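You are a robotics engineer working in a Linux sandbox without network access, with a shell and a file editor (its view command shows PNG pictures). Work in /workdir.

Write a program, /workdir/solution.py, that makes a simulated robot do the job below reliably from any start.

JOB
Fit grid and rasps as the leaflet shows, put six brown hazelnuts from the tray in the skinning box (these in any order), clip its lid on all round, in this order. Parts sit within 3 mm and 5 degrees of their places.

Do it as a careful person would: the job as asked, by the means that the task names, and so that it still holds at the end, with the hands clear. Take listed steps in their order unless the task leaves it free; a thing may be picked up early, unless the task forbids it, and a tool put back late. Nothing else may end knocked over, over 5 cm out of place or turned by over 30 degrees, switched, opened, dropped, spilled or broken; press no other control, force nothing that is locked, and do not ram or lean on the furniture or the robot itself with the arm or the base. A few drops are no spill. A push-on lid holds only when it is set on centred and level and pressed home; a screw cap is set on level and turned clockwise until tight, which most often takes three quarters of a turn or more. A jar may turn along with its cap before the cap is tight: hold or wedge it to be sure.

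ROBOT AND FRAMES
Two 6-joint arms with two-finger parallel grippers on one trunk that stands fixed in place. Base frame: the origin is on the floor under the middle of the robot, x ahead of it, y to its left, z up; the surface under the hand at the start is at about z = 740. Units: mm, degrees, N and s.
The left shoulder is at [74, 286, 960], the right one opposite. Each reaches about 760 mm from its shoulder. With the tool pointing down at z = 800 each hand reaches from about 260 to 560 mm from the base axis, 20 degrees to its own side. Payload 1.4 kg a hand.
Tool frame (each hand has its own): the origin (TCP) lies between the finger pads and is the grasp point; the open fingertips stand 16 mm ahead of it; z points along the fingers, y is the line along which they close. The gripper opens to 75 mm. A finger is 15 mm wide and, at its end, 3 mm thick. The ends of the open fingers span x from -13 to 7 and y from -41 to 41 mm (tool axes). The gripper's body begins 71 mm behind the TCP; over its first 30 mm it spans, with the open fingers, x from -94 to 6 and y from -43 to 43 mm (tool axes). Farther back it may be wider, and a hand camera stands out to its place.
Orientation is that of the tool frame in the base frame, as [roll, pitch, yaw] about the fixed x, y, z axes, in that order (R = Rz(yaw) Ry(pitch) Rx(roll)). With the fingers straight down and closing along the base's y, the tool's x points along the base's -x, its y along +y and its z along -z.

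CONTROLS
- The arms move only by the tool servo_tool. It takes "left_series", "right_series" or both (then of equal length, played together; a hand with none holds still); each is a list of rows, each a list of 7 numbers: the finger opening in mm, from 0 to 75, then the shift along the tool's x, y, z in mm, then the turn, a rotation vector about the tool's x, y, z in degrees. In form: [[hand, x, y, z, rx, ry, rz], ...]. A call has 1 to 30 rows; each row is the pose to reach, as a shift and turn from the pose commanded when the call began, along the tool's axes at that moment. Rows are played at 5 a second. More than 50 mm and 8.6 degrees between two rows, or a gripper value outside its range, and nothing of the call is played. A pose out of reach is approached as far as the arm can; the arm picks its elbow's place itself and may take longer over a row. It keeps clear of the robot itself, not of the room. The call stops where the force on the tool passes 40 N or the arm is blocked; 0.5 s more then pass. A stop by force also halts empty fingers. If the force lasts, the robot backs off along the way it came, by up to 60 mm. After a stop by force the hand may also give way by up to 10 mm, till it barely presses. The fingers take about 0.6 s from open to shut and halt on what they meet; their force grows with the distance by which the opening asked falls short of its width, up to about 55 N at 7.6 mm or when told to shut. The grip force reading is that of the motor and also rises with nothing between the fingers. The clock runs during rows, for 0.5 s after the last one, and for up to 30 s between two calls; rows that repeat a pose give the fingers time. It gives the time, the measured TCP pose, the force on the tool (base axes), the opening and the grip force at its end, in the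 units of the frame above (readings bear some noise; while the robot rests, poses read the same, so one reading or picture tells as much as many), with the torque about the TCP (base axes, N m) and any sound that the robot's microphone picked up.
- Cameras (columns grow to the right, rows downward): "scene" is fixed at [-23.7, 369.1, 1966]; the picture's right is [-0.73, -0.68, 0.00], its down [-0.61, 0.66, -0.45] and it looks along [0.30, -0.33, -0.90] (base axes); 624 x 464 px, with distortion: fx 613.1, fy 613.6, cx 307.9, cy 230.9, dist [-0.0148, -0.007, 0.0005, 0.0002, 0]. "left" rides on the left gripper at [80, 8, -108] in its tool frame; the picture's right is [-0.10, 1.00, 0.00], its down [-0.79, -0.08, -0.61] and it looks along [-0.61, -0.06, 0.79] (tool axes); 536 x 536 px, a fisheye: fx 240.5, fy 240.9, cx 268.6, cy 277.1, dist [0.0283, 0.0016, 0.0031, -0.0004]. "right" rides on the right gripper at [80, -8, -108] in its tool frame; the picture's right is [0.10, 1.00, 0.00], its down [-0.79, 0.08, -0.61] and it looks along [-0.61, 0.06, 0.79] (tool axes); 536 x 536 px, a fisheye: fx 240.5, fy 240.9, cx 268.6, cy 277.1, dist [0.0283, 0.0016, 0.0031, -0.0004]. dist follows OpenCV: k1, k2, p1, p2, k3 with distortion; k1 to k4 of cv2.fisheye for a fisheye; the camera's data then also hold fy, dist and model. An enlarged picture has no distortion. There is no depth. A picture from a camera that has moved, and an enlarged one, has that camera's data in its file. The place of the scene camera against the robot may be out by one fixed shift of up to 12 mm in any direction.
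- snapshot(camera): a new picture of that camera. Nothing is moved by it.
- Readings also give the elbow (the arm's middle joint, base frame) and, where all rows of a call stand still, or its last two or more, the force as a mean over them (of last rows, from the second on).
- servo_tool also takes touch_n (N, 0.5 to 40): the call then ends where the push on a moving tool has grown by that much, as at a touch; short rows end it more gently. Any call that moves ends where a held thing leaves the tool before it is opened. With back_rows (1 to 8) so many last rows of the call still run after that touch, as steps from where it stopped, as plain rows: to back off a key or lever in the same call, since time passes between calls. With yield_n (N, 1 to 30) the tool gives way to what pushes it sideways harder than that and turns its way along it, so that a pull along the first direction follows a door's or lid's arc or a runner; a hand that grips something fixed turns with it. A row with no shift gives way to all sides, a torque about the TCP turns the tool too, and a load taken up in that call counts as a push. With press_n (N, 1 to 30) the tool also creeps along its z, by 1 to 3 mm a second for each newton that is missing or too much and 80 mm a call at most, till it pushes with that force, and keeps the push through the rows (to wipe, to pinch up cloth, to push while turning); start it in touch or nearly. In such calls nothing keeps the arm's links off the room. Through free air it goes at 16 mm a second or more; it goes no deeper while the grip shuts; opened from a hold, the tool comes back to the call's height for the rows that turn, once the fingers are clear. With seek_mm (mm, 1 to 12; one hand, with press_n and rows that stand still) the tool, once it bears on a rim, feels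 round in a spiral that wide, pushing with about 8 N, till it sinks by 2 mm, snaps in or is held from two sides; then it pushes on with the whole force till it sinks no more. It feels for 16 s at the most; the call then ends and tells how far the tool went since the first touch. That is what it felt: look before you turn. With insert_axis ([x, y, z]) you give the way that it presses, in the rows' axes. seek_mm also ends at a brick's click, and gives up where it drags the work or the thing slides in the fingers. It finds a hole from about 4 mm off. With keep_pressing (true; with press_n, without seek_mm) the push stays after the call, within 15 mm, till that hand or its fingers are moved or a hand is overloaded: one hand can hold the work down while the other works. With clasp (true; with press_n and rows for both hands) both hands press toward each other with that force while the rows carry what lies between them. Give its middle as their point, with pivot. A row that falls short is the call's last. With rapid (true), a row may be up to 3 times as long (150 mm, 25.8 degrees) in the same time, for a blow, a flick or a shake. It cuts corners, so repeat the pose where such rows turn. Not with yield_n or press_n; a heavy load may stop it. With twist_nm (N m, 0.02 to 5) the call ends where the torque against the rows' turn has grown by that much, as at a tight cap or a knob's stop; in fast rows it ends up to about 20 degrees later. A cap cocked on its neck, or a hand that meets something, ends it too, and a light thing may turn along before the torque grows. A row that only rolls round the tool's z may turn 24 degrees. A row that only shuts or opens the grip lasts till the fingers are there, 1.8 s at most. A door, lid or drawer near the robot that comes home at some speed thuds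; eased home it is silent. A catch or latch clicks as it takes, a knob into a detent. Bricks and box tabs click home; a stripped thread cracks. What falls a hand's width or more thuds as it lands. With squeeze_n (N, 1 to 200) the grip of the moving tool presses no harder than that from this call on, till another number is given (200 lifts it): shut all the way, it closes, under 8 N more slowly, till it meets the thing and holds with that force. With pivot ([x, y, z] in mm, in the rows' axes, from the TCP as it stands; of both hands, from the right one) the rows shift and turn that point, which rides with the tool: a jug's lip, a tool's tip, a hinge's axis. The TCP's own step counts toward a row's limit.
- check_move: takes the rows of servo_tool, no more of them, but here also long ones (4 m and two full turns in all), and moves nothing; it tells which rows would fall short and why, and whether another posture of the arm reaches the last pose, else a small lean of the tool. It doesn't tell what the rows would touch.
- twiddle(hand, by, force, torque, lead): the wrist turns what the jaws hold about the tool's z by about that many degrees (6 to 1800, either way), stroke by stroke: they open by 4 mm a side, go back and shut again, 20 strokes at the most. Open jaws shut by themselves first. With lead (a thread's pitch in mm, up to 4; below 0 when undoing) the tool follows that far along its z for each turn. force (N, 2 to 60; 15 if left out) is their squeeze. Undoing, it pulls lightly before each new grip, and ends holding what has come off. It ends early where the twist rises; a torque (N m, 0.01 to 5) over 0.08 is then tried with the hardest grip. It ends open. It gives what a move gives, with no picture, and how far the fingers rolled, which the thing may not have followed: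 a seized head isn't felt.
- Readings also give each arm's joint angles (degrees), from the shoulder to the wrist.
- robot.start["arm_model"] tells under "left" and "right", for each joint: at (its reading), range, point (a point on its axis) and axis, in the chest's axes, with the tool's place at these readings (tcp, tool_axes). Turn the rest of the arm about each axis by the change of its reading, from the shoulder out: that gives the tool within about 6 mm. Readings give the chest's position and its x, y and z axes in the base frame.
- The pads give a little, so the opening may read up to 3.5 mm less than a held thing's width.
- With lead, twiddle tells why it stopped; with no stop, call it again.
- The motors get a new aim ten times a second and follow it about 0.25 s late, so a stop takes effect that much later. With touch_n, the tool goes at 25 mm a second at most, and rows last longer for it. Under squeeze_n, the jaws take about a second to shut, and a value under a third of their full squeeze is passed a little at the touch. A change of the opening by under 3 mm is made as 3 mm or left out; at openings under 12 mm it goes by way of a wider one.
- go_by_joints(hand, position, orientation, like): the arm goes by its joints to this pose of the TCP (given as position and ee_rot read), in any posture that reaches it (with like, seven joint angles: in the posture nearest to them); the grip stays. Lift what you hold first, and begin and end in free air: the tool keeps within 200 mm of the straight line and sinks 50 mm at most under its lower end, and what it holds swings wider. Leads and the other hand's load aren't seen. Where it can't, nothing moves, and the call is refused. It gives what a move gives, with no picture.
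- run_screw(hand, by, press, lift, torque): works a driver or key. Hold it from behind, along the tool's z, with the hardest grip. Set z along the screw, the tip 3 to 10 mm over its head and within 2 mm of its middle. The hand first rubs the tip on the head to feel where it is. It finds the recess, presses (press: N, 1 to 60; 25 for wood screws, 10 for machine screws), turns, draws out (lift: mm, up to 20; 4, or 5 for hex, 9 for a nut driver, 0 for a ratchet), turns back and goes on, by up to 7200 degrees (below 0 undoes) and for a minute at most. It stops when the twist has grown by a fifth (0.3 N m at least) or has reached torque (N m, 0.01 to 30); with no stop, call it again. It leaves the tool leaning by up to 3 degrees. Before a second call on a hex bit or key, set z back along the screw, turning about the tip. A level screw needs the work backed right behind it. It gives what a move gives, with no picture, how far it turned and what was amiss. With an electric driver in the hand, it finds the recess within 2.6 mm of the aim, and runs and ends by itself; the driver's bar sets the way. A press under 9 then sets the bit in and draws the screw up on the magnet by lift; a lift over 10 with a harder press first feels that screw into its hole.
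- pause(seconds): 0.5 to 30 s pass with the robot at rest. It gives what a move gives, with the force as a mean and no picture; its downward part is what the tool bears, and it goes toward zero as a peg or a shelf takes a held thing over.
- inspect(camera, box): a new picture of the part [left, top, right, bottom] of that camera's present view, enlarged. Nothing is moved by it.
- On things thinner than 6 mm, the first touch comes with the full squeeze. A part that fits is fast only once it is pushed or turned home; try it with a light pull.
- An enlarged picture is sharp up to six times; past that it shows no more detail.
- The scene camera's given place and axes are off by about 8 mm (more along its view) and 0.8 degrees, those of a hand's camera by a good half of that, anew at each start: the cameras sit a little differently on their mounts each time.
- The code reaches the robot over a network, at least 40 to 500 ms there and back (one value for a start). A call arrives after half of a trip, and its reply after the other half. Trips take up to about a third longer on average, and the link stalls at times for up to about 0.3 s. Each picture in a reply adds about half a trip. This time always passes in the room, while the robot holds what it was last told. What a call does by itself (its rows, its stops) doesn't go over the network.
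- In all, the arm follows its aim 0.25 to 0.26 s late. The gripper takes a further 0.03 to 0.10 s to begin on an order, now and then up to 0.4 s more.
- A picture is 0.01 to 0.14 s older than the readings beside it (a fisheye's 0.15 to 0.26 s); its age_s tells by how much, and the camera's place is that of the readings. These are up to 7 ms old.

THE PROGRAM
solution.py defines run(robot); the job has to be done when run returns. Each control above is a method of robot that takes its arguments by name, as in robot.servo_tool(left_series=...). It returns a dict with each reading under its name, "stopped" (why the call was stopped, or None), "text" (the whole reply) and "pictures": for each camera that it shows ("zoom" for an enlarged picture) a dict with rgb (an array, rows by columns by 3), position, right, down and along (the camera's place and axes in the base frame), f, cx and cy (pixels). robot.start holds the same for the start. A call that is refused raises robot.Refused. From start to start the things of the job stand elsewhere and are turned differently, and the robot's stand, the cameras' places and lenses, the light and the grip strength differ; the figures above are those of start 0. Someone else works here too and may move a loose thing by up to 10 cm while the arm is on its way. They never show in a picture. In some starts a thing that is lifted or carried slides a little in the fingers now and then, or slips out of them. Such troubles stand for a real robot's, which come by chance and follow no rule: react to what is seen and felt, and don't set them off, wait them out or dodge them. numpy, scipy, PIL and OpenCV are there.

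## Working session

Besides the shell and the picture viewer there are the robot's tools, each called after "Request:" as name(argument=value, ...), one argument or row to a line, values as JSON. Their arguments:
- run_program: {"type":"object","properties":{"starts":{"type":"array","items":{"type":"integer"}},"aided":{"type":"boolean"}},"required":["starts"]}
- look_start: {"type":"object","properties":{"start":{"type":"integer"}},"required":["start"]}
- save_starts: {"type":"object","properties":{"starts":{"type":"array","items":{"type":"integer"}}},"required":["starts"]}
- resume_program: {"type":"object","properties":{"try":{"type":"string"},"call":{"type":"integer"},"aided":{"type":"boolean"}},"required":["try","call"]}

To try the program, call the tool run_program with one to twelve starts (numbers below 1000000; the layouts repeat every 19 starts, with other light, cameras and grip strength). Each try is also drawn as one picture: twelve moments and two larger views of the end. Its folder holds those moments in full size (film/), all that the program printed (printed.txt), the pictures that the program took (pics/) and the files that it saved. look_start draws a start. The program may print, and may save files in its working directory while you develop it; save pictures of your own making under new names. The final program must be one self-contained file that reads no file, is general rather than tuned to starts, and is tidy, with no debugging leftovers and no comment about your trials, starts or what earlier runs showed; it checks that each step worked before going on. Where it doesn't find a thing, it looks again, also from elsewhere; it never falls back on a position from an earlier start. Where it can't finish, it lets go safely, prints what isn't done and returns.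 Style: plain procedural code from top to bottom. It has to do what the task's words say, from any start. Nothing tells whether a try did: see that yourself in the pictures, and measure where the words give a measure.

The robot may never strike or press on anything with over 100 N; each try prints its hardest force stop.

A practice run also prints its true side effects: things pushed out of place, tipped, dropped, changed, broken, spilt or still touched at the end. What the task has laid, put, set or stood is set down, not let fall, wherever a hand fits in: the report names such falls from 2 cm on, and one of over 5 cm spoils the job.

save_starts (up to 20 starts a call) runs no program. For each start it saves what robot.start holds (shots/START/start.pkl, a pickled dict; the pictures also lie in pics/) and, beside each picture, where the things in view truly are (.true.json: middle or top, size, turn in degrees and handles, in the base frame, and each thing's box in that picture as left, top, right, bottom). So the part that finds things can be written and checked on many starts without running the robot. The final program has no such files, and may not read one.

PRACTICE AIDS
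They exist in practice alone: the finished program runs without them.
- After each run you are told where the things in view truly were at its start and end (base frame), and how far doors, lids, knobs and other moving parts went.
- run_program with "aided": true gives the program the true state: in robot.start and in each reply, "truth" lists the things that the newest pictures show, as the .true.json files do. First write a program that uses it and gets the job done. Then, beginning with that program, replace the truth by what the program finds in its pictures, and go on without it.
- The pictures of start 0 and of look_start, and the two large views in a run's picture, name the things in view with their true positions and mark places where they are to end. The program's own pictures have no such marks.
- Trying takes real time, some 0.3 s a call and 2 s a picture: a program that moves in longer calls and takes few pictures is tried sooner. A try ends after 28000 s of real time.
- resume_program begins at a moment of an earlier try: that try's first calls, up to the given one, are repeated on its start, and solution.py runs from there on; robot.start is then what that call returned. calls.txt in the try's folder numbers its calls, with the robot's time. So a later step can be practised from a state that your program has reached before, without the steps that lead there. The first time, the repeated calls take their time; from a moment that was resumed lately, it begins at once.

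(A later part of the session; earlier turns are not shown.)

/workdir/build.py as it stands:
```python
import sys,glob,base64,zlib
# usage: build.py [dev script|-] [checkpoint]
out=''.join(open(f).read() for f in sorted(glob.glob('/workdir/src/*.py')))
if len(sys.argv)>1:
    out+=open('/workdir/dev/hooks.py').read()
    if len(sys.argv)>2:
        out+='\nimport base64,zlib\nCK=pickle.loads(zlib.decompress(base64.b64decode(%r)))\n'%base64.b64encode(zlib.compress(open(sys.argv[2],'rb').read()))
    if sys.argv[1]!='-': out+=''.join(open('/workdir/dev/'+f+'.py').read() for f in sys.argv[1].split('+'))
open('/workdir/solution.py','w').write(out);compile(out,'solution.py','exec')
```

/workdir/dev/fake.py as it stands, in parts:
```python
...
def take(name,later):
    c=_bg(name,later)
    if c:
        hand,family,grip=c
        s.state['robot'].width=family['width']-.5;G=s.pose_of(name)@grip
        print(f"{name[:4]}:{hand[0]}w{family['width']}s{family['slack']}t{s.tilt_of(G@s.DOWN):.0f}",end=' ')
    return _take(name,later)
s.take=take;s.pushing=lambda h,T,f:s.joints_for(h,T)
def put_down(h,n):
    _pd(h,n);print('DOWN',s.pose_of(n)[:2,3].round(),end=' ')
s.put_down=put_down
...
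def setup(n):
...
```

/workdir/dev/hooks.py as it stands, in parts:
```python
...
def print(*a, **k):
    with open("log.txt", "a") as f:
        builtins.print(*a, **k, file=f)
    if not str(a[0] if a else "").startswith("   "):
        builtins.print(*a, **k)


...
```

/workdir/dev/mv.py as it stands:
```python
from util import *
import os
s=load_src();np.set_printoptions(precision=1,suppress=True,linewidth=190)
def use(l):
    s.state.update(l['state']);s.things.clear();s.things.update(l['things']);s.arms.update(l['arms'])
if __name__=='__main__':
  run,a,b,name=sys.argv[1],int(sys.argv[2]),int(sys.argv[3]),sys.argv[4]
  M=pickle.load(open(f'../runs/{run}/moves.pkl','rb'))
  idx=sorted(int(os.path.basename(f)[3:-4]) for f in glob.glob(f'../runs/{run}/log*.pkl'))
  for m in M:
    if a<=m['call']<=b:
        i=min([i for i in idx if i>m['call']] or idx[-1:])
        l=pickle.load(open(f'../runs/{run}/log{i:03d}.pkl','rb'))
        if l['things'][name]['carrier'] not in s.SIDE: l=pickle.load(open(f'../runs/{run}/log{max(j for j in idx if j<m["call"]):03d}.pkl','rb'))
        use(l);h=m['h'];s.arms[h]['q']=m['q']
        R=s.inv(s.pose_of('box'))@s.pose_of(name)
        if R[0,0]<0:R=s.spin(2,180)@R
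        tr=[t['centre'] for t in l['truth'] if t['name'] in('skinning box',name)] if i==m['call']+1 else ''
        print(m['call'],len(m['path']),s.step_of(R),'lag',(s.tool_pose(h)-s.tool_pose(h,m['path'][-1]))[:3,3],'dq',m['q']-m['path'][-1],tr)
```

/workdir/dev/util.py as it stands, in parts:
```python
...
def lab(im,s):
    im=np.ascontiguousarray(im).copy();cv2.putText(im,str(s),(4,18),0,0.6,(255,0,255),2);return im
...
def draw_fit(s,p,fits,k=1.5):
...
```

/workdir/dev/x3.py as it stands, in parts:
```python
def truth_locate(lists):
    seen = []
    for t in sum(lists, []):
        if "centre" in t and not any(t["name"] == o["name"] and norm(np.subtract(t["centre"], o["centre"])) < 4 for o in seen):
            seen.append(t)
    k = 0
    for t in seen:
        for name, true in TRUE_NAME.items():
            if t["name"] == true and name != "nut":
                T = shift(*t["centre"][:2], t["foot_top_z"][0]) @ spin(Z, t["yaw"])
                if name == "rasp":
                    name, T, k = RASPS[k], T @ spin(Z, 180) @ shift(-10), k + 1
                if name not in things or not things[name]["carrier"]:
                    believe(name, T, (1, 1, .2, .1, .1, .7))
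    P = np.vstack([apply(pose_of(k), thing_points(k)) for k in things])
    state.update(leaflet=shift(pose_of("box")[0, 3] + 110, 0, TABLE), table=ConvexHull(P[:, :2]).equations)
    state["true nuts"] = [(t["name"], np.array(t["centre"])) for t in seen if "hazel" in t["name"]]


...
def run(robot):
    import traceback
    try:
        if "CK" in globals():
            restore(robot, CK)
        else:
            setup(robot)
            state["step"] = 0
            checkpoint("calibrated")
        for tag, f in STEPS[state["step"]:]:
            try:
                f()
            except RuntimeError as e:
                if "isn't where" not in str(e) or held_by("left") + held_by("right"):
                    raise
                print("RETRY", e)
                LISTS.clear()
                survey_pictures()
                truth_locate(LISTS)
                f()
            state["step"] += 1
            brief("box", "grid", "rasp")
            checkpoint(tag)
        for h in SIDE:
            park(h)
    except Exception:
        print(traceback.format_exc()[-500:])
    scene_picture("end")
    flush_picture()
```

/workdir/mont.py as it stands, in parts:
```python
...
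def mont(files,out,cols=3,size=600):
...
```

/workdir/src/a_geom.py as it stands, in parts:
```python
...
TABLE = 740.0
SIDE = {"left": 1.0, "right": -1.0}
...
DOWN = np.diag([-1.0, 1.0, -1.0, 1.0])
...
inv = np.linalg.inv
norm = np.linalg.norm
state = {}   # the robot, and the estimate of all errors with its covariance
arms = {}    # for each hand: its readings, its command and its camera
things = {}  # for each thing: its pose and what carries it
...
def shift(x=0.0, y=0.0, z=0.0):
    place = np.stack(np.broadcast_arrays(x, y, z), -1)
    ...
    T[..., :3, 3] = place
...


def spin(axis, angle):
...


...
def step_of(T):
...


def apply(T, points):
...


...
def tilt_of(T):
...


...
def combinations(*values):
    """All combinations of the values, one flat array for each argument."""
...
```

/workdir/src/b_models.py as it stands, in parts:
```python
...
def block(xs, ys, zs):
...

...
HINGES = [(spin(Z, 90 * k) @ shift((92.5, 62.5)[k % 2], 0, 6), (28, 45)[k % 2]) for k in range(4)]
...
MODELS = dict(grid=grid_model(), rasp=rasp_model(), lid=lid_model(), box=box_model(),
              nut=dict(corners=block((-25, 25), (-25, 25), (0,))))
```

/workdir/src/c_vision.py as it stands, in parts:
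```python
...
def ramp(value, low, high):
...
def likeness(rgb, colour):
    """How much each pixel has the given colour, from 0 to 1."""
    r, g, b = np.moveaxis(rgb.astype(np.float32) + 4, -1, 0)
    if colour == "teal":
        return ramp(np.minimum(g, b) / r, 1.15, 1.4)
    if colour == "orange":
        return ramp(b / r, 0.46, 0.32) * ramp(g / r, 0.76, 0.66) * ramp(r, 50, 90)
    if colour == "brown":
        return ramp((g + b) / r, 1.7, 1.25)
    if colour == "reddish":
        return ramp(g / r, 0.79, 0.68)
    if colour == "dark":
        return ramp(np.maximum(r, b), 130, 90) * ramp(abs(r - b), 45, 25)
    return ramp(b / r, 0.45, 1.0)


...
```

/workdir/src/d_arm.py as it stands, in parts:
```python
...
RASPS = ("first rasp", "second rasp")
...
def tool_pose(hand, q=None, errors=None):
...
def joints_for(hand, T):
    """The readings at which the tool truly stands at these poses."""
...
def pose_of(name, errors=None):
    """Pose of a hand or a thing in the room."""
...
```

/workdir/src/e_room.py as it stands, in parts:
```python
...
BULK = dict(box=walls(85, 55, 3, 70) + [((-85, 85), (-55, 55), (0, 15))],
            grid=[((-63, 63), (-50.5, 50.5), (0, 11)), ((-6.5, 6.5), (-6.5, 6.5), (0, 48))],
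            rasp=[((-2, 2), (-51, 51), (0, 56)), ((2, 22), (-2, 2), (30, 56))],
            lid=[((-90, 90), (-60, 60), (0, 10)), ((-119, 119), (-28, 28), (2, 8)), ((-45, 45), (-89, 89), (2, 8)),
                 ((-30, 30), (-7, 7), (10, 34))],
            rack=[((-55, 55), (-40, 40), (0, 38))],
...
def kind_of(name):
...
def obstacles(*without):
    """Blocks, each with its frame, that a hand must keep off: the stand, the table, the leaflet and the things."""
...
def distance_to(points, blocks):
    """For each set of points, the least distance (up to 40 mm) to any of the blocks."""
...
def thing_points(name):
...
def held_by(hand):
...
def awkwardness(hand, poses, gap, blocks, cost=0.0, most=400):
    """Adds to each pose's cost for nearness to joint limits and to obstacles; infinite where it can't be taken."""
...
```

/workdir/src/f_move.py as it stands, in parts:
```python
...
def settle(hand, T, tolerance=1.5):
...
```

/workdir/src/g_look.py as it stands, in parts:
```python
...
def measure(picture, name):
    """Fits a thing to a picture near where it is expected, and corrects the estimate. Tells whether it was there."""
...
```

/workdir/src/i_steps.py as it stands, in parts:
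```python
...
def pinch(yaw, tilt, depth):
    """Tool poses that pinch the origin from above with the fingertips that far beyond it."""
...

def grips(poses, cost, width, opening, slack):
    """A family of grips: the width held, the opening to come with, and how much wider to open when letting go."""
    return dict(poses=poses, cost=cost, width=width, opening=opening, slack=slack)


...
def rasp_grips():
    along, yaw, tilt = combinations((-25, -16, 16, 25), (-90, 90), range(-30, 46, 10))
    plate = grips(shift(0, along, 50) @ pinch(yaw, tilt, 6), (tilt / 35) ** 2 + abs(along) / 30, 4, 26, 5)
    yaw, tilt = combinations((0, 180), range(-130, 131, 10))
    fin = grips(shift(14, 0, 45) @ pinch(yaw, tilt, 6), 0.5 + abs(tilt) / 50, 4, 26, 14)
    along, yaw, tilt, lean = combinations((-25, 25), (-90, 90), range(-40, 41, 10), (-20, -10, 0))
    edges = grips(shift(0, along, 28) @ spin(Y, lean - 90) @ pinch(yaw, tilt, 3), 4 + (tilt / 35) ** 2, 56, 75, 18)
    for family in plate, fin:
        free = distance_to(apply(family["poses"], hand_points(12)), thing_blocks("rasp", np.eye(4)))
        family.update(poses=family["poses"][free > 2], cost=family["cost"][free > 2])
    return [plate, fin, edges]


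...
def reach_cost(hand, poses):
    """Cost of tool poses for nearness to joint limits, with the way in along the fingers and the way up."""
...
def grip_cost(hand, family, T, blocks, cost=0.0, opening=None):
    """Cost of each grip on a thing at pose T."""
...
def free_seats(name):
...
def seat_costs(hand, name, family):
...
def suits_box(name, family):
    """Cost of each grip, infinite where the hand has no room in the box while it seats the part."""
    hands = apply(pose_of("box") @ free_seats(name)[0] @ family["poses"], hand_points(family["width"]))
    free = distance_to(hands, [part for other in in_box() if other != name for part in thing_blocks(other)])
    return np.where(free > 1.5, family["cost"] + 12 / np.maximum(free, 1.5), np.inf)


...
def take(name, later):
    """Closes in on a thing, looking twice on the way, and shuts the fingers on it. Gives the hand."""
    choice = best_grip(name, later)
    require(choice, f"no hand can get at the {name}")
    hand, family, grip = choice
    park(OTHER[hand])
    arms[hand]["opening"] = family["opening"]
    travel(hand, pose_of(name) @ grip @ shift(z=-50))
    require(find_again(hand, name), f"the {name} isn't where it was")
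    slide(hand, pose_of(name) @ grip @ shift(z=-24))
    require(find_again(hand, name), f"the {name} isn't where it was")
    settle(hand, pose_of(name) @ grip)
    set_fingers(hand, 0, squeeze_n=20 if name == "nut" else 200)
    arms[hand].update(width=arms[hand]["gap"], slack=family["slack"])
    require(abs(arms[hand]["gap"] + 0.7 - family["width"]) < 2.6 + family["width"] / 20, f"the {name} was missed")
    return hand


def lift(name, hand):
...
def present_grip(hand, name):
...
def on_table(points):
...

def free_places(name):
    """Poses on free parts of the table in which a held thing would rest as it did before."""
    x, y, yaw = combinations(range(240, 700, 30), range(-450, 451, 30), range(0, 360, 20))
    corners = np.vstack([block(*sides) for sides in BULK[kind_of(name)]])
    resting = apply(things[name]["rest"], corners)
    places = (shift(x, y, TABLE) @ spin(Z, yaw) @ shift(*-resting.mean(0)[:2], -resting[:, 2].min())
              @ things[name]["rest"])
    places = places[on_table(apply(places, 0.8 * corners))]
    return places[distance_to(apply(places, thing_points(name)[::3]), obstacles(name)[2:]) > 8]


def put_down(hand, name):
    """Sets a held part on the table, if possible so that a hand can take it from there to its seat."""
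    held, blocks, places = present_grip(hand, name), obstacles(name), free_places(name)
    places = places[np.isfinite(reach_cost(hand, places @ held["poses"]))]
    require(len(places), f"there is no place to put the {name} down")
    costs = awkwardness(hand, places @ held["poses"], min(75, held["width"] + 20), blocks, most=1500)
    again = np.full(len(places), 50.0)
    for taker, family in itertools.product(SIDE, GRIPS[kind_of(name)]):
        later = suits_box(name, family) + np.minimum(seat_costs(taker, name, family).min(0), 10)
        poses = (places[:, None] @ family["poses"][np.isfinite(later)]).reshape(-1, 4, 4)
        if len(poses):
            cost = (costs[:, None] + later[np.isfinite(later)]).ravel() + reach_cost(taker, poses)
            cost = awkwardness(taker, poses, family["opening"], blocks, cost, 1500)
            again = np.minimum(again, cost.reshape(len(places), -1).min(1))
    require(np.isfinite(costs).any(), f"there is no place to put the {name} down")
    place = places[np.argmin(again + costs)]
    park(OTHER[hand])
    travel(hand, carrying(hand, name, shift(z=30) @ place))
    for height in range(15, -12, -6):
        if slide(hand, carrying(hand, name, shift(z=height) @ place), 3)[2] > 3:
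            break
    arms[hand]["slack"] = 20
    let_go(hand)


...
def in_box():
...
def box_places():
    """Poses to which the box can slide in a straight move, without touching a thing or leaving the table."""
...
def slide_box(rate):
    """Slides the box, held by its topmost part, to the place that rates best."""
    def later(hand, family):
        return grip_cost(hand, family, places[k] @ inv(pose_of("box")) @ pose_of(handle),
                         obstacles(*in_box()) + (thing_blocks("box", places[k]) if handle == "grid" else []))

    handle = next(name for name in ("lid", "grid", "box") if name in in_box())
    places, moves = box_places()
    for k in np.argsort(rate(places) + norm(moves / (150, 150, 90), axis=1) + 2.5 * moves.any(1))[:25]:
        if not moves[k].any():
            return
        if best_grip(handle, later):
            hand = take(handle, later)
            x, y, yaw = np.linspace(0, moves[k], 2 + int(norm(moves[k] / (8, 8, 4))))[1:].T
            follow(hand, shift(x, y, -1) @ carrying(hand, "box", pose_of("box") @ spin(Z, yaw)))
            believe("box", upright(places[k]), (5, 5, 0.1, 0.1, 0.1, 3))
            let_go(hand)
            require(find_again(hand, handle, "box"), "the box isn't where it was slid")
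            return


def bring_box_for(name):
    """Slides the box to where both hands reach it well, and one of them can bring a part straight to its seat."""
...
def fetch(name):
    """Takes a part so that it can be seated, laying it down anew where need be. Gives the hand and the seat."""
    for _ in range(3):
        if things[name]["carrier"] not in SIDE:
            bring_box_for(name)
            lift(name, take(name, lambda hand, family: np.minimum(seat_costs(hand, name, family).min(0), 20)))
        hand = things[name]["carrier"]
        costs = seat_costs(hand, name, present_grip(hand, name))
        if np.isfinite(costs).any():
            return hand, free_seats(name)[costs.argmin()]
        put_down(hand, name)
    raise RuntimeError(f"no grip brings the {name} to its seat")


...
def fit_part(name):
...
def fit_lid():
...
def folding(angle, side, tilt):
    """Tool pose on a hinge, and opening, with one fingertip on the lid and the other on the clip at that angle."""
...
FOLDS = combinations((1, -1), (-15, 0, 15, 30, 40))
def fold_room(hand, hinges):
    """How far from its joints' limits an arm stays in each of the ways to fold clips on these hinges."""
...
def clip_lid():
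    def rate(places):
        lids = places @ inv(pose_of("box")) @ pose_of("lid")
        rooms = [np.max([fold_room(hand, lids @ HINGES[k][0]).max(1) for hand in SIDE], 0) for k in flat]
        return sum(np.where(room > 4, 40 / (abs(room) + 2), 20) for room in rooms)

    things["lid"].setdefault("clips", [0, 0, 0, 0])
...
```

```bash
cd /workdir/dev; cat > g.py <<'EOF'
from mv import *
for run in sys.argv[1:]:
  last=None
  for f in sorted(glob.glob(f'../runs/{run}/log*.pkl')):
    l=pickle.load(open(f,'rb'));use(l)
    for n in s.RASPS:
        if n in s.things and s.things[n]['carrier'] in s.SIDE and last!=n:
            last=n;G=s.inv(s.pose_of(n))@s.tool_pose(s.things[n]['carrier'])
            print(run,l['calls'],n,G[:3,3],G[:3,2],G[:3,1])
EOF
python3 g.py 013_start0 013_start9 014_start1 014_start16 014_start9 015_start1 015_start7 015_start9; grep -h "==\|Error\|   T " ../runs/01[345]*/log.txt | cut -c1-200 | grep -v '   T '
```

```text
014_start16 103 first rasp [14.2  0.1 54.8] [-0. -0. -1.] [ 0.  1. -0.]
014_start16 134 second rasp [  0.1 -19.2  60.1] [ 0.   0.5 -0.9] [-1.  0.  0.]
015_start1 99 first rasp [15.4 -1.4 55.6] [ 0. -0. -1.] [ 0.  1. -0.]
015_start1 125 second rasp [ -0.6 -15.4  59.6] [ 0.  -0.2 -1. ] [ 1. -0.  0.]
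015_start7 95 first rasp [15.5  0.8 55.3] [-0.2 -0.  -1. ] [ 0.  1. -0.]
015_start9 95 first rasp [15.1  0.  54.7] [ 0. -0. -1.] [ 0.  1. -0.]
015_start9 122 second rasp [19.7 -0.3 52.4] [-0.6 -0.  -0.8] [ 0. -1.  0.]
== checkpoint calibrated call 49 t 83.2
== checkpoint grid call 105 t 164.9
    raise RuntimeError(complaint)
RuntimeError: the grid isn't where it was
== checkpoint calibrated call 49 t 84.2
== checkpoint grid call 81 t 128.0
== checkpoint near call 92 t 146.0
== checkpoint rasp1 call 125 t 192.9
== checkpoint rasp2 call 154 t 233.5
== checkpoint nuts call 263 t 430.0
    raise RuntimeError(complaint)
RuntimeError: the box isn't where it was
== checkpoint calibrated call 49 t 100.2
    raise RuntimeError(complaint)
RuntimeError: the grid doesn't go in
== calibrated 49
== grid 75
== near 86
== rasp1 117
    raise RuntimeError(f"the {name} can't be passed to the other hand")
RuntimeError: the second rasp can't be passed to the other hand
== calibrated 49
    require(watch(hand, name, "box") or k or name == "lid", "the box isn't where it was")
    raise RuntimeError(complaint)
RuntimeError: the box isn't where it was
== calibrated 49
== grid 74
== near 86
    raise RuntimeError(complaint)
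RuntimeError: the first rasp doesn't go in
== calibrated 49
== grid 75
== near 87
== rasp1 113
    raise RuntimeError(complaint)
RuntimeError: the second rasp isn't seated
```

```bash
cd /workdir; python3 - <<'EOF'
p='src/i_steps.py';t=open(p).read()
a=t.index('    yaw, tilt = combinations((0, 180), range(-130');b=t.index('    for family in plate, fin:')
t=t[:a]+'''    out, yaw, tilt = combinations((0, 1), (0, 180), range(-130, 131, 5))
    fin = grips(shift(14 + 5 * out, 0, 45 + 7 * out) @ pinch(yaw, tilt, 6 + 4 * out), 0.5 + abs(tilt) / 50 + 3 * out,
                4, 26, 14)
    along, yaw, tilt = combinations((-25, 25), (-90, 90), range(-40, 41, 10))
    edges = grips(spin(Y, -71) @ shift(26.5, along, 5.5) @ pinch(yaw, tilt, 0), 6 + (tilt / 35) ** 2, 55, 67, 18, 7)
'''+t[b:]
t=t.replace('''def grips(poses, cost, width, opening, slack):
    """A family of grips: the width held, the opening to come with, and how much wider to open when letting go."""
    return dict(poses=poses, cost=cost, width=width, opening=opening, slack=slack)''','''def grips(poses, cost, width, opening, slack, sink=0):
    """A family of grips: the width held, the opening to come with, how much wider to open when letting go,
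    and how far to sink so that the fingertips rest on the table."""
    return dict(poses=poses, cost=cost, width=width, opening=opening, slack=slack, sink=sink)''')
t=t.replace("    settle(hand, pose_of(name) @ grip)\n","    settle(hand, shift(z=-family[\"sink\"]) @ pose_of(name) @ grip)\n")
t=t.replace('family["cost"] + 12 / np.maximum(free, 1.5), np.inf)','family["cost"] + 4 / np.maximum(free, 1.5), np.inf)').replace('2.5 * moves.any(1)','4 * moves.any(1)')
a=t.index('def free_places');b=t.index('def put_down')
t=t[:a]+'''def free_places(name, attitude):
    """Poses on free parts of the table in which a thing rests in the given attitude."""
    x, y, yaw = combinations(range(240, 700, 30), range(-450, 451, 30), range(0, 360, 20))
    corners = np.vstack([block(*sides) for sides in BULK[kind_of(name)]])
    resting = apply(attitude, corners)
    places = shift(x, y, TABLE) @ spin(Z, yaw) @ shift(*-resting.mean(0)[:2], -resting[:, 2].min()) @ attitude
    places = places[on_table(apply(places, 0.8 * corners))]
    return places[distance_to(apply(places, thing_points(name)[::3]), obstacles(name)[2:]) > 8]


'''+t[b:]
t=t.replace('''    held, blocks, places = present_grip(hand, name), obstacles(name), free_places(name)
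''','''    held, blocks = present_grip(hand, name), obstacles(name)
    attitudes = [spin(Y, -1.5), things[name]["rest"]] if name in RASPS else [np.eye(4)]
    places = np.concatenate([free_places(name, attitude) for attitude in attitudes])
''')
open(p,'w').write(t)
EOF
cd dev; sed -i 's/^s.take=take;/s.FRICTION=0*s.FRICTION;s.take=take;/' fake.py; export OMP_NUM_THREADS=1 OPENBLAS_NUM_THREADS=1; (timeout 560 python3 fake.py 0 1 2 3 4 5 6 7 8 > /tmp/f1 2>&1 & timeout 560 python3 fake.py 18 17 11 10 9 12 13 14 15 16 > /tmp/f2 2>&1; wait); cat /tmp/f1 /tmp/f2
```

```text
0 grid:lw13s12t10 firs:rw4s14t15 grid:lw13s12t10 -> [397.  21.] -60 seco:rw4s14t0 lid:lw14s20t15 | calls 107 rows 927 cpu 7
1 grid:lw13s12t10 grid:lw13s12t20 -> [385.  51.] -103 firs:rw4s14t10 grid:lw13s12t10 -> [305.  91.] -43 seco:rw4s14t0 lid:lw14s20t5 | calls 108 rows 906 cpu 5
2 grid:lw13s12t20 grid:lw13s12t20 -> [423.  14.] 77 firs:rw4s14t10 seco:rw4s14t35 lid:lw14s20t10 | calls 97 rows 792 cpu 5
3 grid:rw13s12t30 grid:rw13s12t30 -> [518. -32.] -82 firs:rw4s14t45 seco:rw55s18t18 ** fit_part there is no place to put the second rasp down ['fetch', 'put_down', 'put_down'] lid:lw14s20t35 lid:lw14s20t40 -> [498. -12.] -37 | calls 98 rows 818 cpu 6
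4 grid:rw13s12t30 grid:rw13s12t30 -> [423.  -2.] -102 firs:rw4s14t20 seco:rw4s14t35 lid:lw14s20t15 | calls 98 rows 796 cpu 4
5 grid:rw13s12t40 grid:rw13s12t40 -> [429.  -1.] -79 firs:rw4s5t30 seco:rw4s5t30 lid:lw14s20t15 | calls 98 rows 841 cpu 5
6 grid:lw13s12t20 firs:rw4s14t0 seco:rw4s14t35 lid:lw14s20t20 lid:rw14s20t20 -> [418. -22.] -125 | calls 100 rows 821 cpu 6
7 grid:rw13s12t20 grid:rw13s12t20 -> [415. -16.] -76 firs:rw4s14t5 seco:rw4s14t10 lid:lw14s20t15 | calls 102 rows 851 cpu 6
8 grid:rw13s12t10 firs:rw4s14t15 seco:rw4s14t35 lid:rw14s20t30 ** clip_lid a clip doesn't close [] | calls 80 rows 620 cpu 9
18 grid:rw13s12t30 grid:rw13s12t30 -> [414. -36.] -90 firs:rw4s5t10 seco:rw4s14t35 DOWN [ 538. -205.] seco:rw4s14t0 DOWN [ 550. -266.] seco:rw4s14t50 DOWN [ 541. -265.] ** fit_part no grip brings the second rasp to its seat [] lid:lw14s20t20 lid:lw14s20t20 -> [414. -16.] -60 | calls 135 rows 998 cpu 11
17 grid:rw13s12t30 grid:rw13s12t30 -> [425.   5.] -86 firs:rw4s5t30 seco:rw4s5t20 lid:lw14s20t15 lid:lw14s20t20 -> [405.   5.] -71 | calls 107 rows 872 cpu 5
11 grid:lw13s12t20 grid:lw13s12t20 -> [371. 115.] -84 firs:lw4s5t57 grid:lw13s12t10 -> [411. 155.] 156 seco:rw4s5t30 grid:lw13s12t10 -> [371. 115.] 81 lid:lw14s20t5 | calls 117 rows 970 cpu 6
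10 grid:lw13s12t20 firs:lw4s5t30 seco:lw4s14t10 grid:lw13s12t20 -> [337. 126.] -90 lid:lw14s20t5 | calls 97 rows 824 cpu 6
9 grid:rw13s12t20 grid:rw13s12t20 -> [346. -65.] -94 firs:rw4s14t0 seco:rw4s14t35 lid:lw14s20t10 | calls 95 rows 770 cpu 5
12 grid:rw13s12t30 grid:rw13s12t30 -> [432. -10.] 85 firs:rw4s5t30 grid:rw13s12t10 -> [432. -10.] -35 seco:rw4s5t30 lid:lw14s20t15 | calls 106 rows 861 cpu 5
13 grid:lw13s12t20 firs:rw4s14t10 grid:rw13s12t20 -> [407. -30.] -59 seco:rw4s14t0 lid:lw14s20t15 | calls 96 rows 785 cpu 5
14 grid:lw13s12t10 grid:lw13s12t0 -> [307. 126.] -83 firs:rw4s5t20 seco:rw4s14t35 lid:lw14s20t5 | calls 96 rows 800 cpu 5
15 grid:lw13s12t20 grid:lw13s12t20 -> [350. 138.] -136 firs:lw4s14t35 seco:rw4s5t10 lid:lw14s20t0 | calls 99 rows 867 cpu 6
16 grid:lw13s12t10 firs:rw4s14t15 grid:lw13s12t10 -> [345.  82.] -77 seco:rw4s5t20 lid:lw14s20t5 | calls 100 rows 860 cpu 6
```

```bash
cd /workdir/dev; cat > k.py <<'EOF'
from fake import *
setup(0);s.fit_part('grid');s.fit_part(s.RASPS[0]);n=s.RASPS[1]
for h in s.SIDE:
  for f in s.GRIPS['rasp'][:1]:
    print(h,'pick',s.grip_cost(h,f,s.pose_of(n),s.obstacles(n)));print('suits',s.suits_box(n,f));print('seat',s.seat_costs(h,n,f));print('reach',s.reach_cost(h,s.pose_of('box')@s.free_seats(n)[0]@f['poses']))
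print(s.joints_for('right',s.pose_of('box')@s.free_seats(n)[0]@f['poses'][8:16]),s.joints_for('right',s.shift(z=90)@s.pose_of('box')@s.free_seats(n)[0]@f['poses'][8:16]))
EOF
python3 k.py
```

```text
grid:lw13s12t10 firs:rw4s14t15 left pick [inf inf inf inf inf inf inf inf inf inf inf inf inf inf inf inf inf inf inf inf inf inf inf inf inf inf inf inf inf inf inf inf inf inf inf inf inf 1.6 inf inf inf inf inf inf inf inf]
suits [inf inf inf inf 2.3 2.8 3.2 inf 2.2 2.3 2.8 3.2 inf inf inf 2.3 1.9 2.  2.5 2.9 2.5 2.9 inf 2.5 2.9 inf inf inf 2.3 1.9 2.  2.5 2.9 2.2 2.3 2.8 3.2 inf inf inf inf inf 2.3 2.8 3.2 inf]
seat [[inf inf inf inf inf inf inf inf 4.8 4.6 5.5 5.6 inf inf inf inf inf inf inf inf 5.5 5.6 inf inf inf inf inf inf inf 5.2 4.6 5.5 5.5 inf inf inf inf inf inf inf inf inf 4.7 5.5 5.5 inf]]
reach [inf inf inf inf inf inf inf inf 1.  0.6 0.4 0.4 0.5 inf inf inf inf inf inf inf 0.4 0.4 0.5 inf inf inf inf inf inf 1.8 0.7 0.5 0.3 inf inf inf inf inf inf inf inf 2.4 0.7 0.5 0.3 0.4]
right pick [inf inf inf 1.6 1.  0.8 0.8 1.  inf inf inf inf inf inf inf inf 1.4 1.  0.8 0.8 inf inf inf 0.8 0.9 1.1 inf inf inf inf inf inf inf 1.1 0.9 0.8 0.9 1.2 inf inf inf inf inf inf inf inf]
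suits [inf inf inf inf 2.3 2.8 3.2 inf 2.2 2.3 2.8 3.2 inf inf inf 2.3 1.9 2.  2.5 2.9 2.5 2.9 inf 2.5 2.9 inf inf inf 2.3 1.9 2.  2.5 2.9 2.2 2.3 2.8 3.2 inf inf inf inf inf 2.3 2.8 3.2 inf]
seat [[inf inf inf inf inf inf inf inf inf inf inf 5.9 inf inf inf inf inf inf inf inf inf 6.  inf inf inf inf inf inf inf inf inf inf inf inf inf inf inf inf inf inf inf inf inf inf inf inf]]
reach [inf inf inf inf inf inf inf inf inf inf inf 0.8 0.5 inf inf inf inf inf inf inf inf 0.9 0.5 inf inf inf inf inf inf inf inf inf inf inf inf inf inf inf inf inf inf inf inf inf inf 0.7]
[[ 46.   81.4  13.7  84.8   0.4 -46. ]
 [ 48.3  80.4  13.7  79.   -7.1 -47.9]
 [ 50.9  66.2  41.9  58.6 -15.  -49.2]
 [ 53.6  57.4  60.8  42.6 -23.4 -49.8]
 [ 56.4  52.4  73.6  28.7 -32.1 -49.3]
 [ 60.4  53.4  79.2  31.1 -25.4 123.1]
 [ 57.9  55.3  70.   43.3 -16.4 123.7]
 [ 55.2  59.8  57.5  56.7  -7.8 125.2]] [[ 45.9  72.5  13.7  93.6   0.4 -45.9]
 [ 48.3  71.1  13.7  88.3  -7.  -47.9]
 [ 50.8  70.3  13.7  82.8 -15.  -49.2]
 [ 53.5  54.5  45.6  60.6 -23.4 -49.7]
 [ 56.3  46.5  63.2  44.9 -32.1 -49.2]
 [ 60.3  45.3  72.2  46.2 -25.4 123.2]
 [ 57.8  49.4  60.   59.3 -16.4 123.8]
 [ 55.1  57.2  41.8  74.9  -7.7 125.3]]
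```

```bash
cd /workdir; python3 - <<'EOF'
p='src/i_steps.py';t=open(p).read()
t=t.replace('''costs = awkwardness(hand, places @ held["poses"], min(75, held["width"] + 20), blocks, most=1500)''','''costs = awkwardness(hand, shift(z=10) @ places @ held["poses"], held["width"] + 12, blocks, most=2500)''')
t=t.replace('''    for _ in range(3):
        if things[name]["carrier"] not in SIDE:
            bring_box_for(name)
            lift(name, take(name, lambda hand, family: np.minimum(seat_costs(hand, name, family).min(0), 20)))
''','''    def later(hand, family):
        return np.minimum(seat_costs(hand, name, family).min(0), 20 + tilt_of(family["poses"] @ DOWN) / 3)

    for _ in range(4):
        if things[name]["carrier"] not in SIDE:
            bring_box_for(name)
            lift(name, take(name, later))
''')
t=t.replace("np.where(room > 4, 40 / (abs(room) + 2), 20) for room in rooms)","np.where(room > 4, 40 / (abs(room) + 2), 40) for room in rooms)")
t=t.replace('''+ 4 * moves.any(1))[:25]:
        if not moves[k].any():''','''+ 4 * moves.any(1))[:200]:
        if not moves[k].any():''')
open(p,'w').write(t)
EOF
cd dev; export OMP_NUM_THREADS=1 OPENBLAS_NUM_THREADS=1; sed -i "s/print('DOWN',s.pose_of(n)\[:2,3\].round(),/print('DOWN',s.pose_of(n)[:2,3].round(),s.tilt_of(s.pose_of(n)).round(),/" fake.py; python3 fake.py 3 8 18
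```

```text
3 grid:rw13s12t30 grid:rw13s12t30 -> [518. -32.] -82 firs:rw4s14t45 seco:rw55s18t18 DOWN [ 516. -298.] 56.0 seco:rw4s5t56 DOWN [ 385. -180.] 1.0 seco:rw4s14t21 lid:lw14s20t35 lid:lw14s20t40 -> [498. -12.] -37 | calls 138 rows 1074 cpu 14
8 grid:rw13s12t10 firs:rw4s14t15 seco:rw4s14t35 lid:rw14s20t30 ** clip_lid a clip doesn't close [] | calls 80 rows 620 cpu 8
18 grid:rw13s12t30 grid:rw13s12t30 -> [414. -36.] -90 firs:rw4s5t10 seco:rw4s14t30 DOWN [ 538. -205.] 90.0 seco:rw4s14t50 DOWN [ 541. -235.] 2.0 seco:rw4s14t33 lid:lw14s20t20 lid:lw14s20t20 -> [414. -16.] -60 | calls 139 rows 1076 cpu 11
```

```bash
cd /workdir/dev; cat > k.py <<'EOF'
from fake import *
setup(8)
for n in ('grid',)+s.RASPS: s.fit_part(n)
s.fit_lid()
try: s.clip_lid()
except RuntimeError as e: print(e)
print(s.things['lid']['clips'],s.step_of(s.pose_of('lid')))
P,M=s.box_places();print(len(P),M.min(0),M.max(0))
lids=P@s.inv(s.pose_of('box'))@s.pose_of('lid')
for k in range(4):
    r=np.max([s.fold_room(h,lids@s.HINGES[k][0]).max(1) for h in s.SIDE],0);print(k,r[~M.any(1)],r.max(),M[r.argmax()])
    for h in s.SIDE:
        hinge=s.pose_of('lid')@s.HINGES[k][0];print(s.fold_room(h,hinge),s.awkwardness(h,hinge@s.folding(90,*s.FOLDS)[0],50,s.obstacles(*s.in_box())))
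EOF
python3 k.py
```

```text
grid:rw13s12t10 firs:rw4s14t15 seco:rw4s14t35 lid:rw14s20t30 a clip doesn't close
[90, 0, 90, 90] [ 463.  -83.  805.   -0.    0. -106.]
1026 [-200 -120 -120] [ 20 120 120]
0 [38.5] 59.35164240223262 [-60 120  45]
[-27.4 -18.4 -10.3 -10.3 -10.3 -26.1 -28.  -31.6 -39.5 -45.3] [inf inf inf inf inf inf inf inf inf inf]
[ -2.2  19.7  38.5  31.5  23.3 -23.  -32.1 -43.4 -55.7 -63.5] [1.3 0.9 0.8 0.9 1.  inf inf inf inf inf]
1 [9.3] 62.731793164093546 [-40 -20  75]
[-22.7 -26.9 -31.5 -36.7 -40.7 -29.7 -25.4 -21.3 -17.2 -14. ] [inf inf inf inf inf inf inf inf inf inf]
[-30.4 -24.3 -17.8 -10.4   9.3 -20.3 -27.  -33.5 -40.2 -44.9] [inf inf inf inf inf inf inf inf inf inf]
2 [57.9] 64.11041107668787 [-40 -40 -15]
[-42.3 -50.9 -60.4 -60.5 -55.2 -18.  -10.3   8.1  49.8  57.9] [inf inf inf inf inf inf inf 0.9 0.7 0.7]
[-19.8 -26.6 -33.1 -39.8 -44.6 -30.2 -24.  -17.5 -10.3 -10.3] [inf inf inf inf inf inf inf inf inf inf]
3 [38.] 62.52423080143244 [-20   0  45]
[-14.1 -10.3  10.3  28.4  38.    3.1  -2.5 -16.2 -24.7 -33.1] [1.2 0.8 0.6 0.7 0.9 3.1 inf inf inf inf]
[-17.4 -25.8 -36.7 -49.5 -58.2  -6.7  16.8  35.5  35.1  27.6] [inf inf inf inf inf 1.3 0.9 0.7 0.8 0.9]
```

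```bash
cd /workdir; python3 - <<'EOF'
p='src/i_steps.py';t=open(p).read()
t=t.replace('''        rooms = [np.max([fold_room(hand, lids @ HINGES[k][0]).max(1) for hand in SIDE], 0) for k in flat]
        return sum(np.where(room > 4, 40 / (abs(room) + 2), 40) for room in rooms)
''','''        rooms = [np.max([(fold_room(hand, lids @ HINGES[k][0]) - FOLDS[1] / 3).max(1) for hand in SIDE], 0) for k in flat]
        unmoved = norm(step_of(inv(pose_of("box")) @ places), axis=1) < 1
        return sum(np.where(room > 0, 100 / (abs(room) + 4), 40) for room in rooms) + 200 * unmoved
''')
open(p,'w').write(t)
p='dev/x3.py';t=open(p).read()
a=t.index('STEPS =');b=t.index('def run')
t=t[:a]+'STEPS = [("grid", lambda: fit_part("grid")), ("near", lambda: 0), ("rasp1", lambda: fit_part(RASPS[0])), ("rasp2", lambda: fit_part(RASPS[1])), ("nuts", fill_box), ("lid", fit_lid), ("clips", clip_lid)]\n\n\n'+t[b:]
t=t.replace(''' or held_by("left") + held_by("right"):''',':')
open(p,'w').write(t)
EOF
cd dev; python3 fake.py 8 6 17; cat > k.py <<'EOF'
from mv import *
ims=[]
for run,i in (('015_start7',95),('015_start7',97),('015_start9',97),('015_start1',101),('014_start16',136),('015_start5',45),('015_start7',47),('013_start0',47)):
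    l=pickle.load(open(f'../runs/{run}/log{i:03d}.pkl','rb'));rgb=l['pic']['rgb']
    r,g,b=np.moveaxis(cv2.blur(rgb,(3,3)).astype(np.float32)+4,-1,0)
    new=s.ramp(b/r,0.58,0.38)*s.ramp(g/r,0.8,0.68)*s.ramp(r,50,90)
    ims+=[lab(rgb,run[4:]),np.dstack([s.likeness(rgb,'orange')*255,new*255,new*255]).astype(np.uint8)]
mont(ims,'../v/a.png',4,400)
EOF
rm ../v/*; python3 k.py
```

```text
8 grid:rw13s12t10 firs:rw4s14t15 seco:rw4s14t35 lid:rw14s20t30 lid:rw60s14t15 -> [ 423. -103.] 149 | calls 98 rows 796 cpu 7
6 grid:lw13s12t20 firs:rw4s14t0 seco:rw4s14t35 lid:lw14s20t20 lid:lw14s20t20 -> [418. -42.] -35 | calls 97 rows 799 cpu 6
17 grid:rw13s12t30 grid:rw13s12t30 -> [425.   5.] -86 firs:rw4s5t30 seco:rw4s5t20 lid:lw14s20t15 lid:lw14s20t20 -> [425. -15.] -26 | calls 107 rows 883 cpu 6
```

View /workdir/v/a.png

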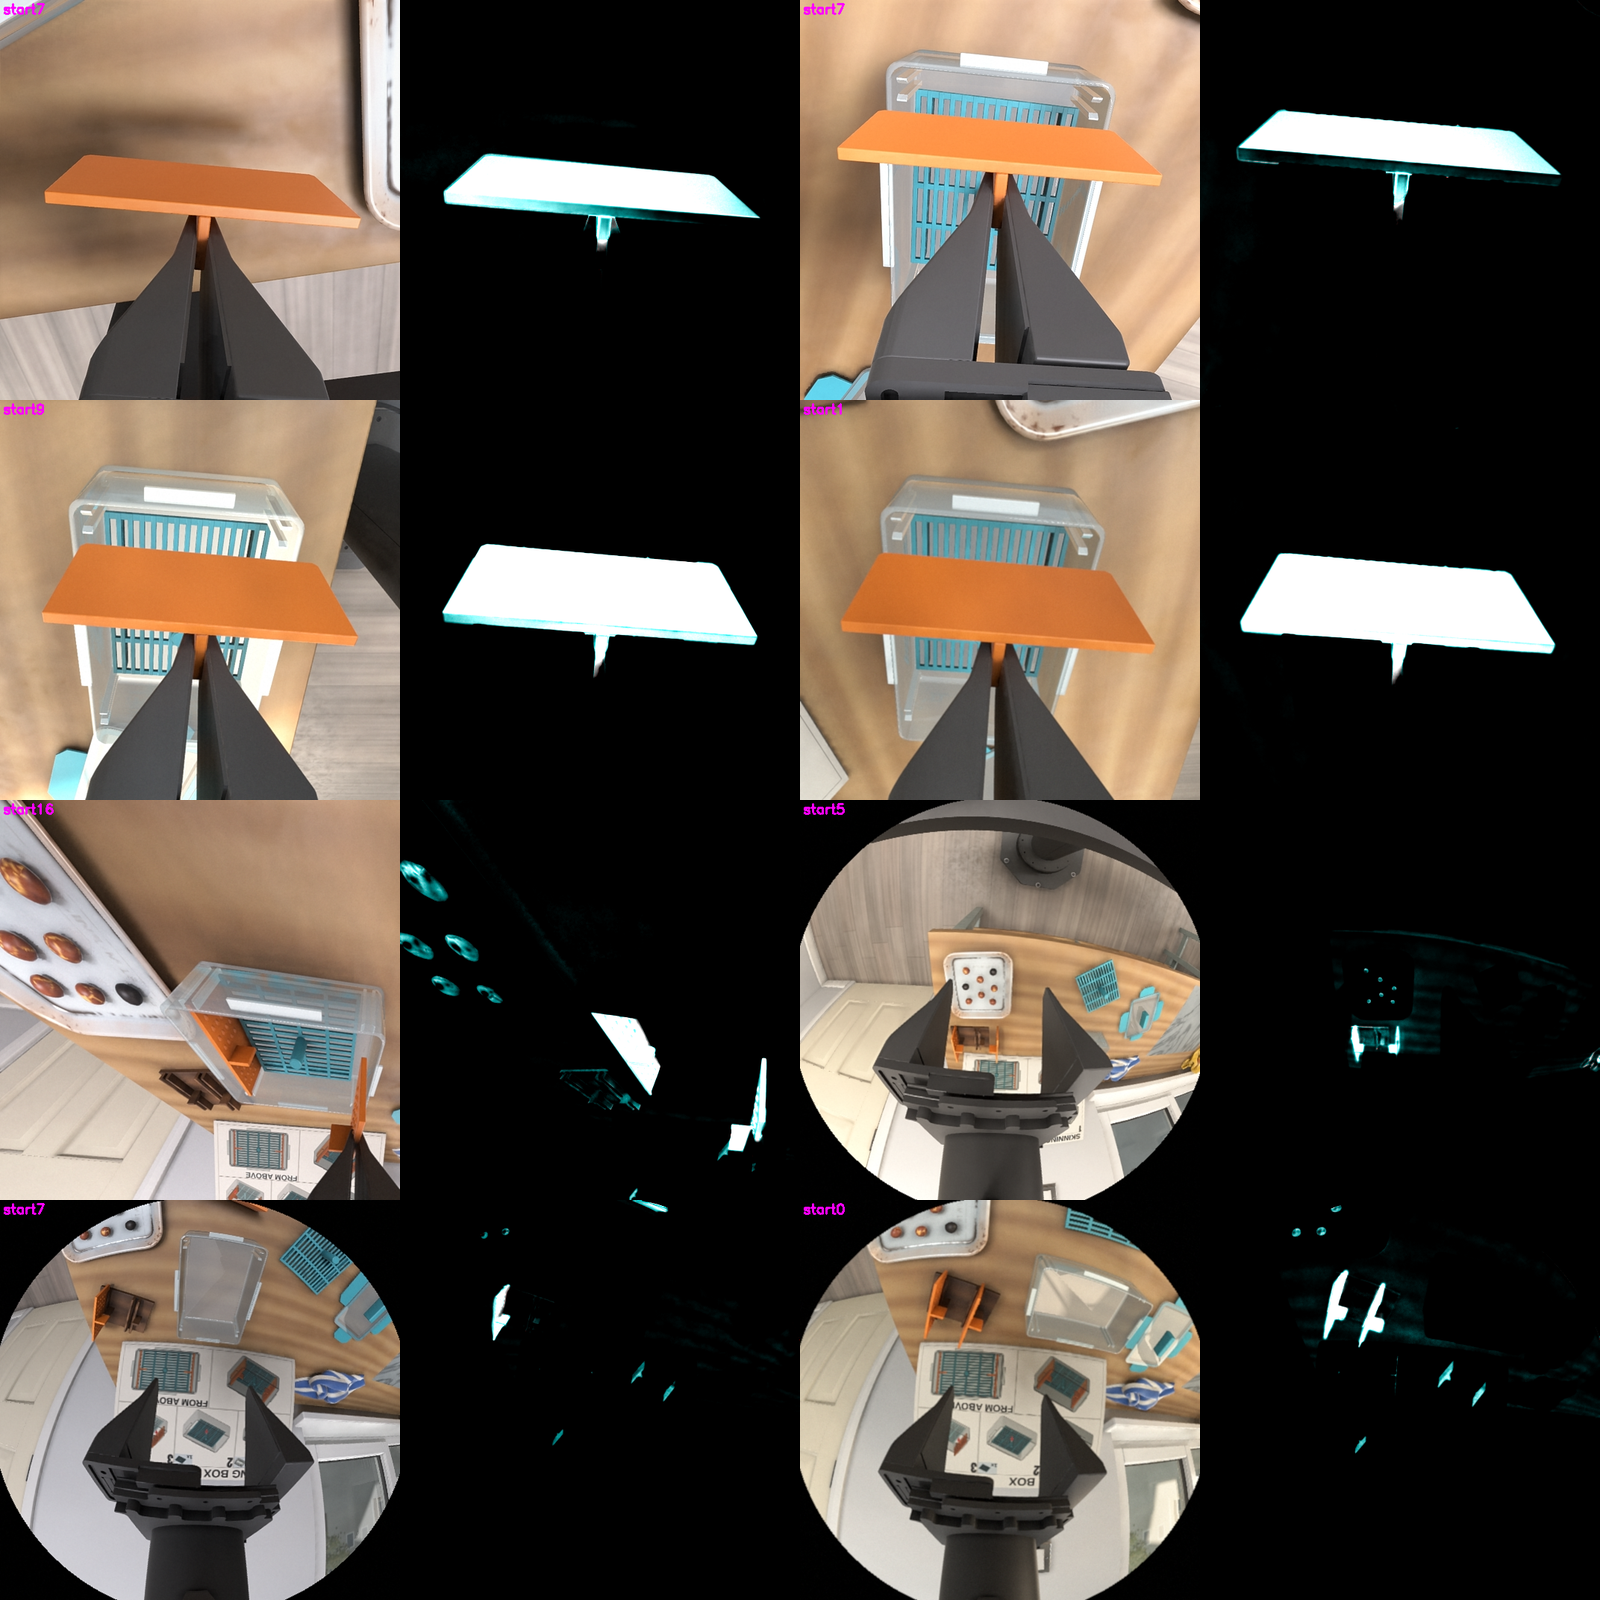

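```bash
cd /workdir; python3 - <<'EOF'
p='src/c_vision.py';t=open(p).read()
t=t.replace('''        return ramp(b / r, 0.46, 0.32) * ramp(g / r, 0.76, 0.66) * ramp(r, 50, 90)
''','''        r = r * (1 + 0.22 * ramp(r, 235, 259))
        return ramp(b / r, 0.56, 0.38) * ramp(g / r, 0.78, 0.66) * ramp(r, 50, 90)
''')
open(p,'w').write(t)
EOF
cd dev; cat > k.py <<'EOF'
from mv import *
ims=[]
R=s.refine;F=[]
def refine(*a,**k):
    f=R(*a,**k);F.append(f);return f
s.refine=refine
for run,i in [('015_start7',i) for i in (95,97,99,101,103,105)]:
    l=pickle.load(open(f'../runs/{run}/log{i:03d}.pkl','rb'));p=l['pic'];p['float']=p['rgb'].astype(np.float32)
    if i==95: use(l)
    else: s.arms.update(l['arms'])
    F.clear();ok=s.measure(p,'first rasp');f=max(F,key=lambda f:f['share']);print(i,ok,f['share'],s.step_of(s.inv(s.pose_of('first rasp'))@s.tool_pose(p['hand'])@s.DOWN))
    if i<100: ims+=[draw_fit(s,p,[f]),np.dstack([s.likeness(p['rgb'],'orange')*255]*3).astype(np.uint8)]
mont(ims,'../v/a.png',6,300)
EOF
rm ../v/*; python3 k.py
```

```text
95 True 0.9591836734693877 [15.8  0.  55.2  0.1  9.8  0.1]
97 True 1.0 [15.8 -0.  55.1  0.1  9.8  0.1]
99 True 1.0 [15.8 -0.  55.1  0.   9.8  0.2]
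101 True 1.0 [15.8 -0.  55.1  0.   9.8  0.2]
103 True 1.0 [15.8 -0.1 55.1 -0.   9.8  0.2]
105 True 1.0 [15.8 -0.1 55.1 -0.   9.8  0.2]
```

```bash
cd /workdir; python3 - <<'EOF'
p='dev/x3.py';t=open(p).read()
t=t.replace('''                if name not in things or''','''                    if t["tilt"] > 30:
                        T = shift(*t["centre"]) @ spin(Z, t["yaw"] + 180) @ spin(Y, -90 if t["tilt"] > 80 else 56) @ shift(-10, 0, -28)
                        T[2, 3] += 740 - apply(T, MODELS["rasp"]["corners"])[:, 2].min()
                if name not in things or''')
t=t.replace('''state.update(leaflet=shift(pose_of("box")[0, 3] + 110, 0, TABLE), table=ConvexHull(P[:, :2]).equations)''','''if "table" not in state:
        L = [t for t in seen if t["name"] == "leaflet"][0]
        state.update(leaflet=shift(*L["centre"][:2], TABLE) @ spin(Z, L["yaw"] + 90) @ shift(-85), table=ConvexHull(P[:, :2]).equations)''')
open(p,'w').write(t)
EOF
python3 build.py x3; cd dev; python3 - <<'EOF'
from mv import *
for run in ('015_start1','015_start5','015_start7'):
    l=pickle.load(open(f'../runs/{run}/log047.pkl','rb'))
    print([t for t in l['truth'] if t['name']=='leaflet'],{t['name'] for t in l['truth']})
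EOF
```

```text
[] {'rasp plate', 'skinning box inside', 'skinning box right clip', 'tray', 'grid', 'skinning box', 'skinning box lid', 'brown hazelnut', 'burnt hazelnut', 'plate rack'}
[] {'rasp plate', 'skinning box inside', 'tray', 'grid', 'skinning box front clip', 'skinning box', 'skinning box lid', 'brown hazelnut', 'burnt hazelnut'}
[{'name': 'leaflet', 'centre': [681.0, -61.0, 873.0], 'size': [420.0, 193.0, 265.0], 'yaw': -91.0, 'tilt': 0, 'foot_top_z': [740.0, 1005.0]}] {'rasp plate', 'skinning box inside', 'skinning box left clip', 'leaflet', 'grid', 'skinning box', 'skinning box lid', 'brown hazelnut', 'burnt hazelnut', 'plate rack'}
```

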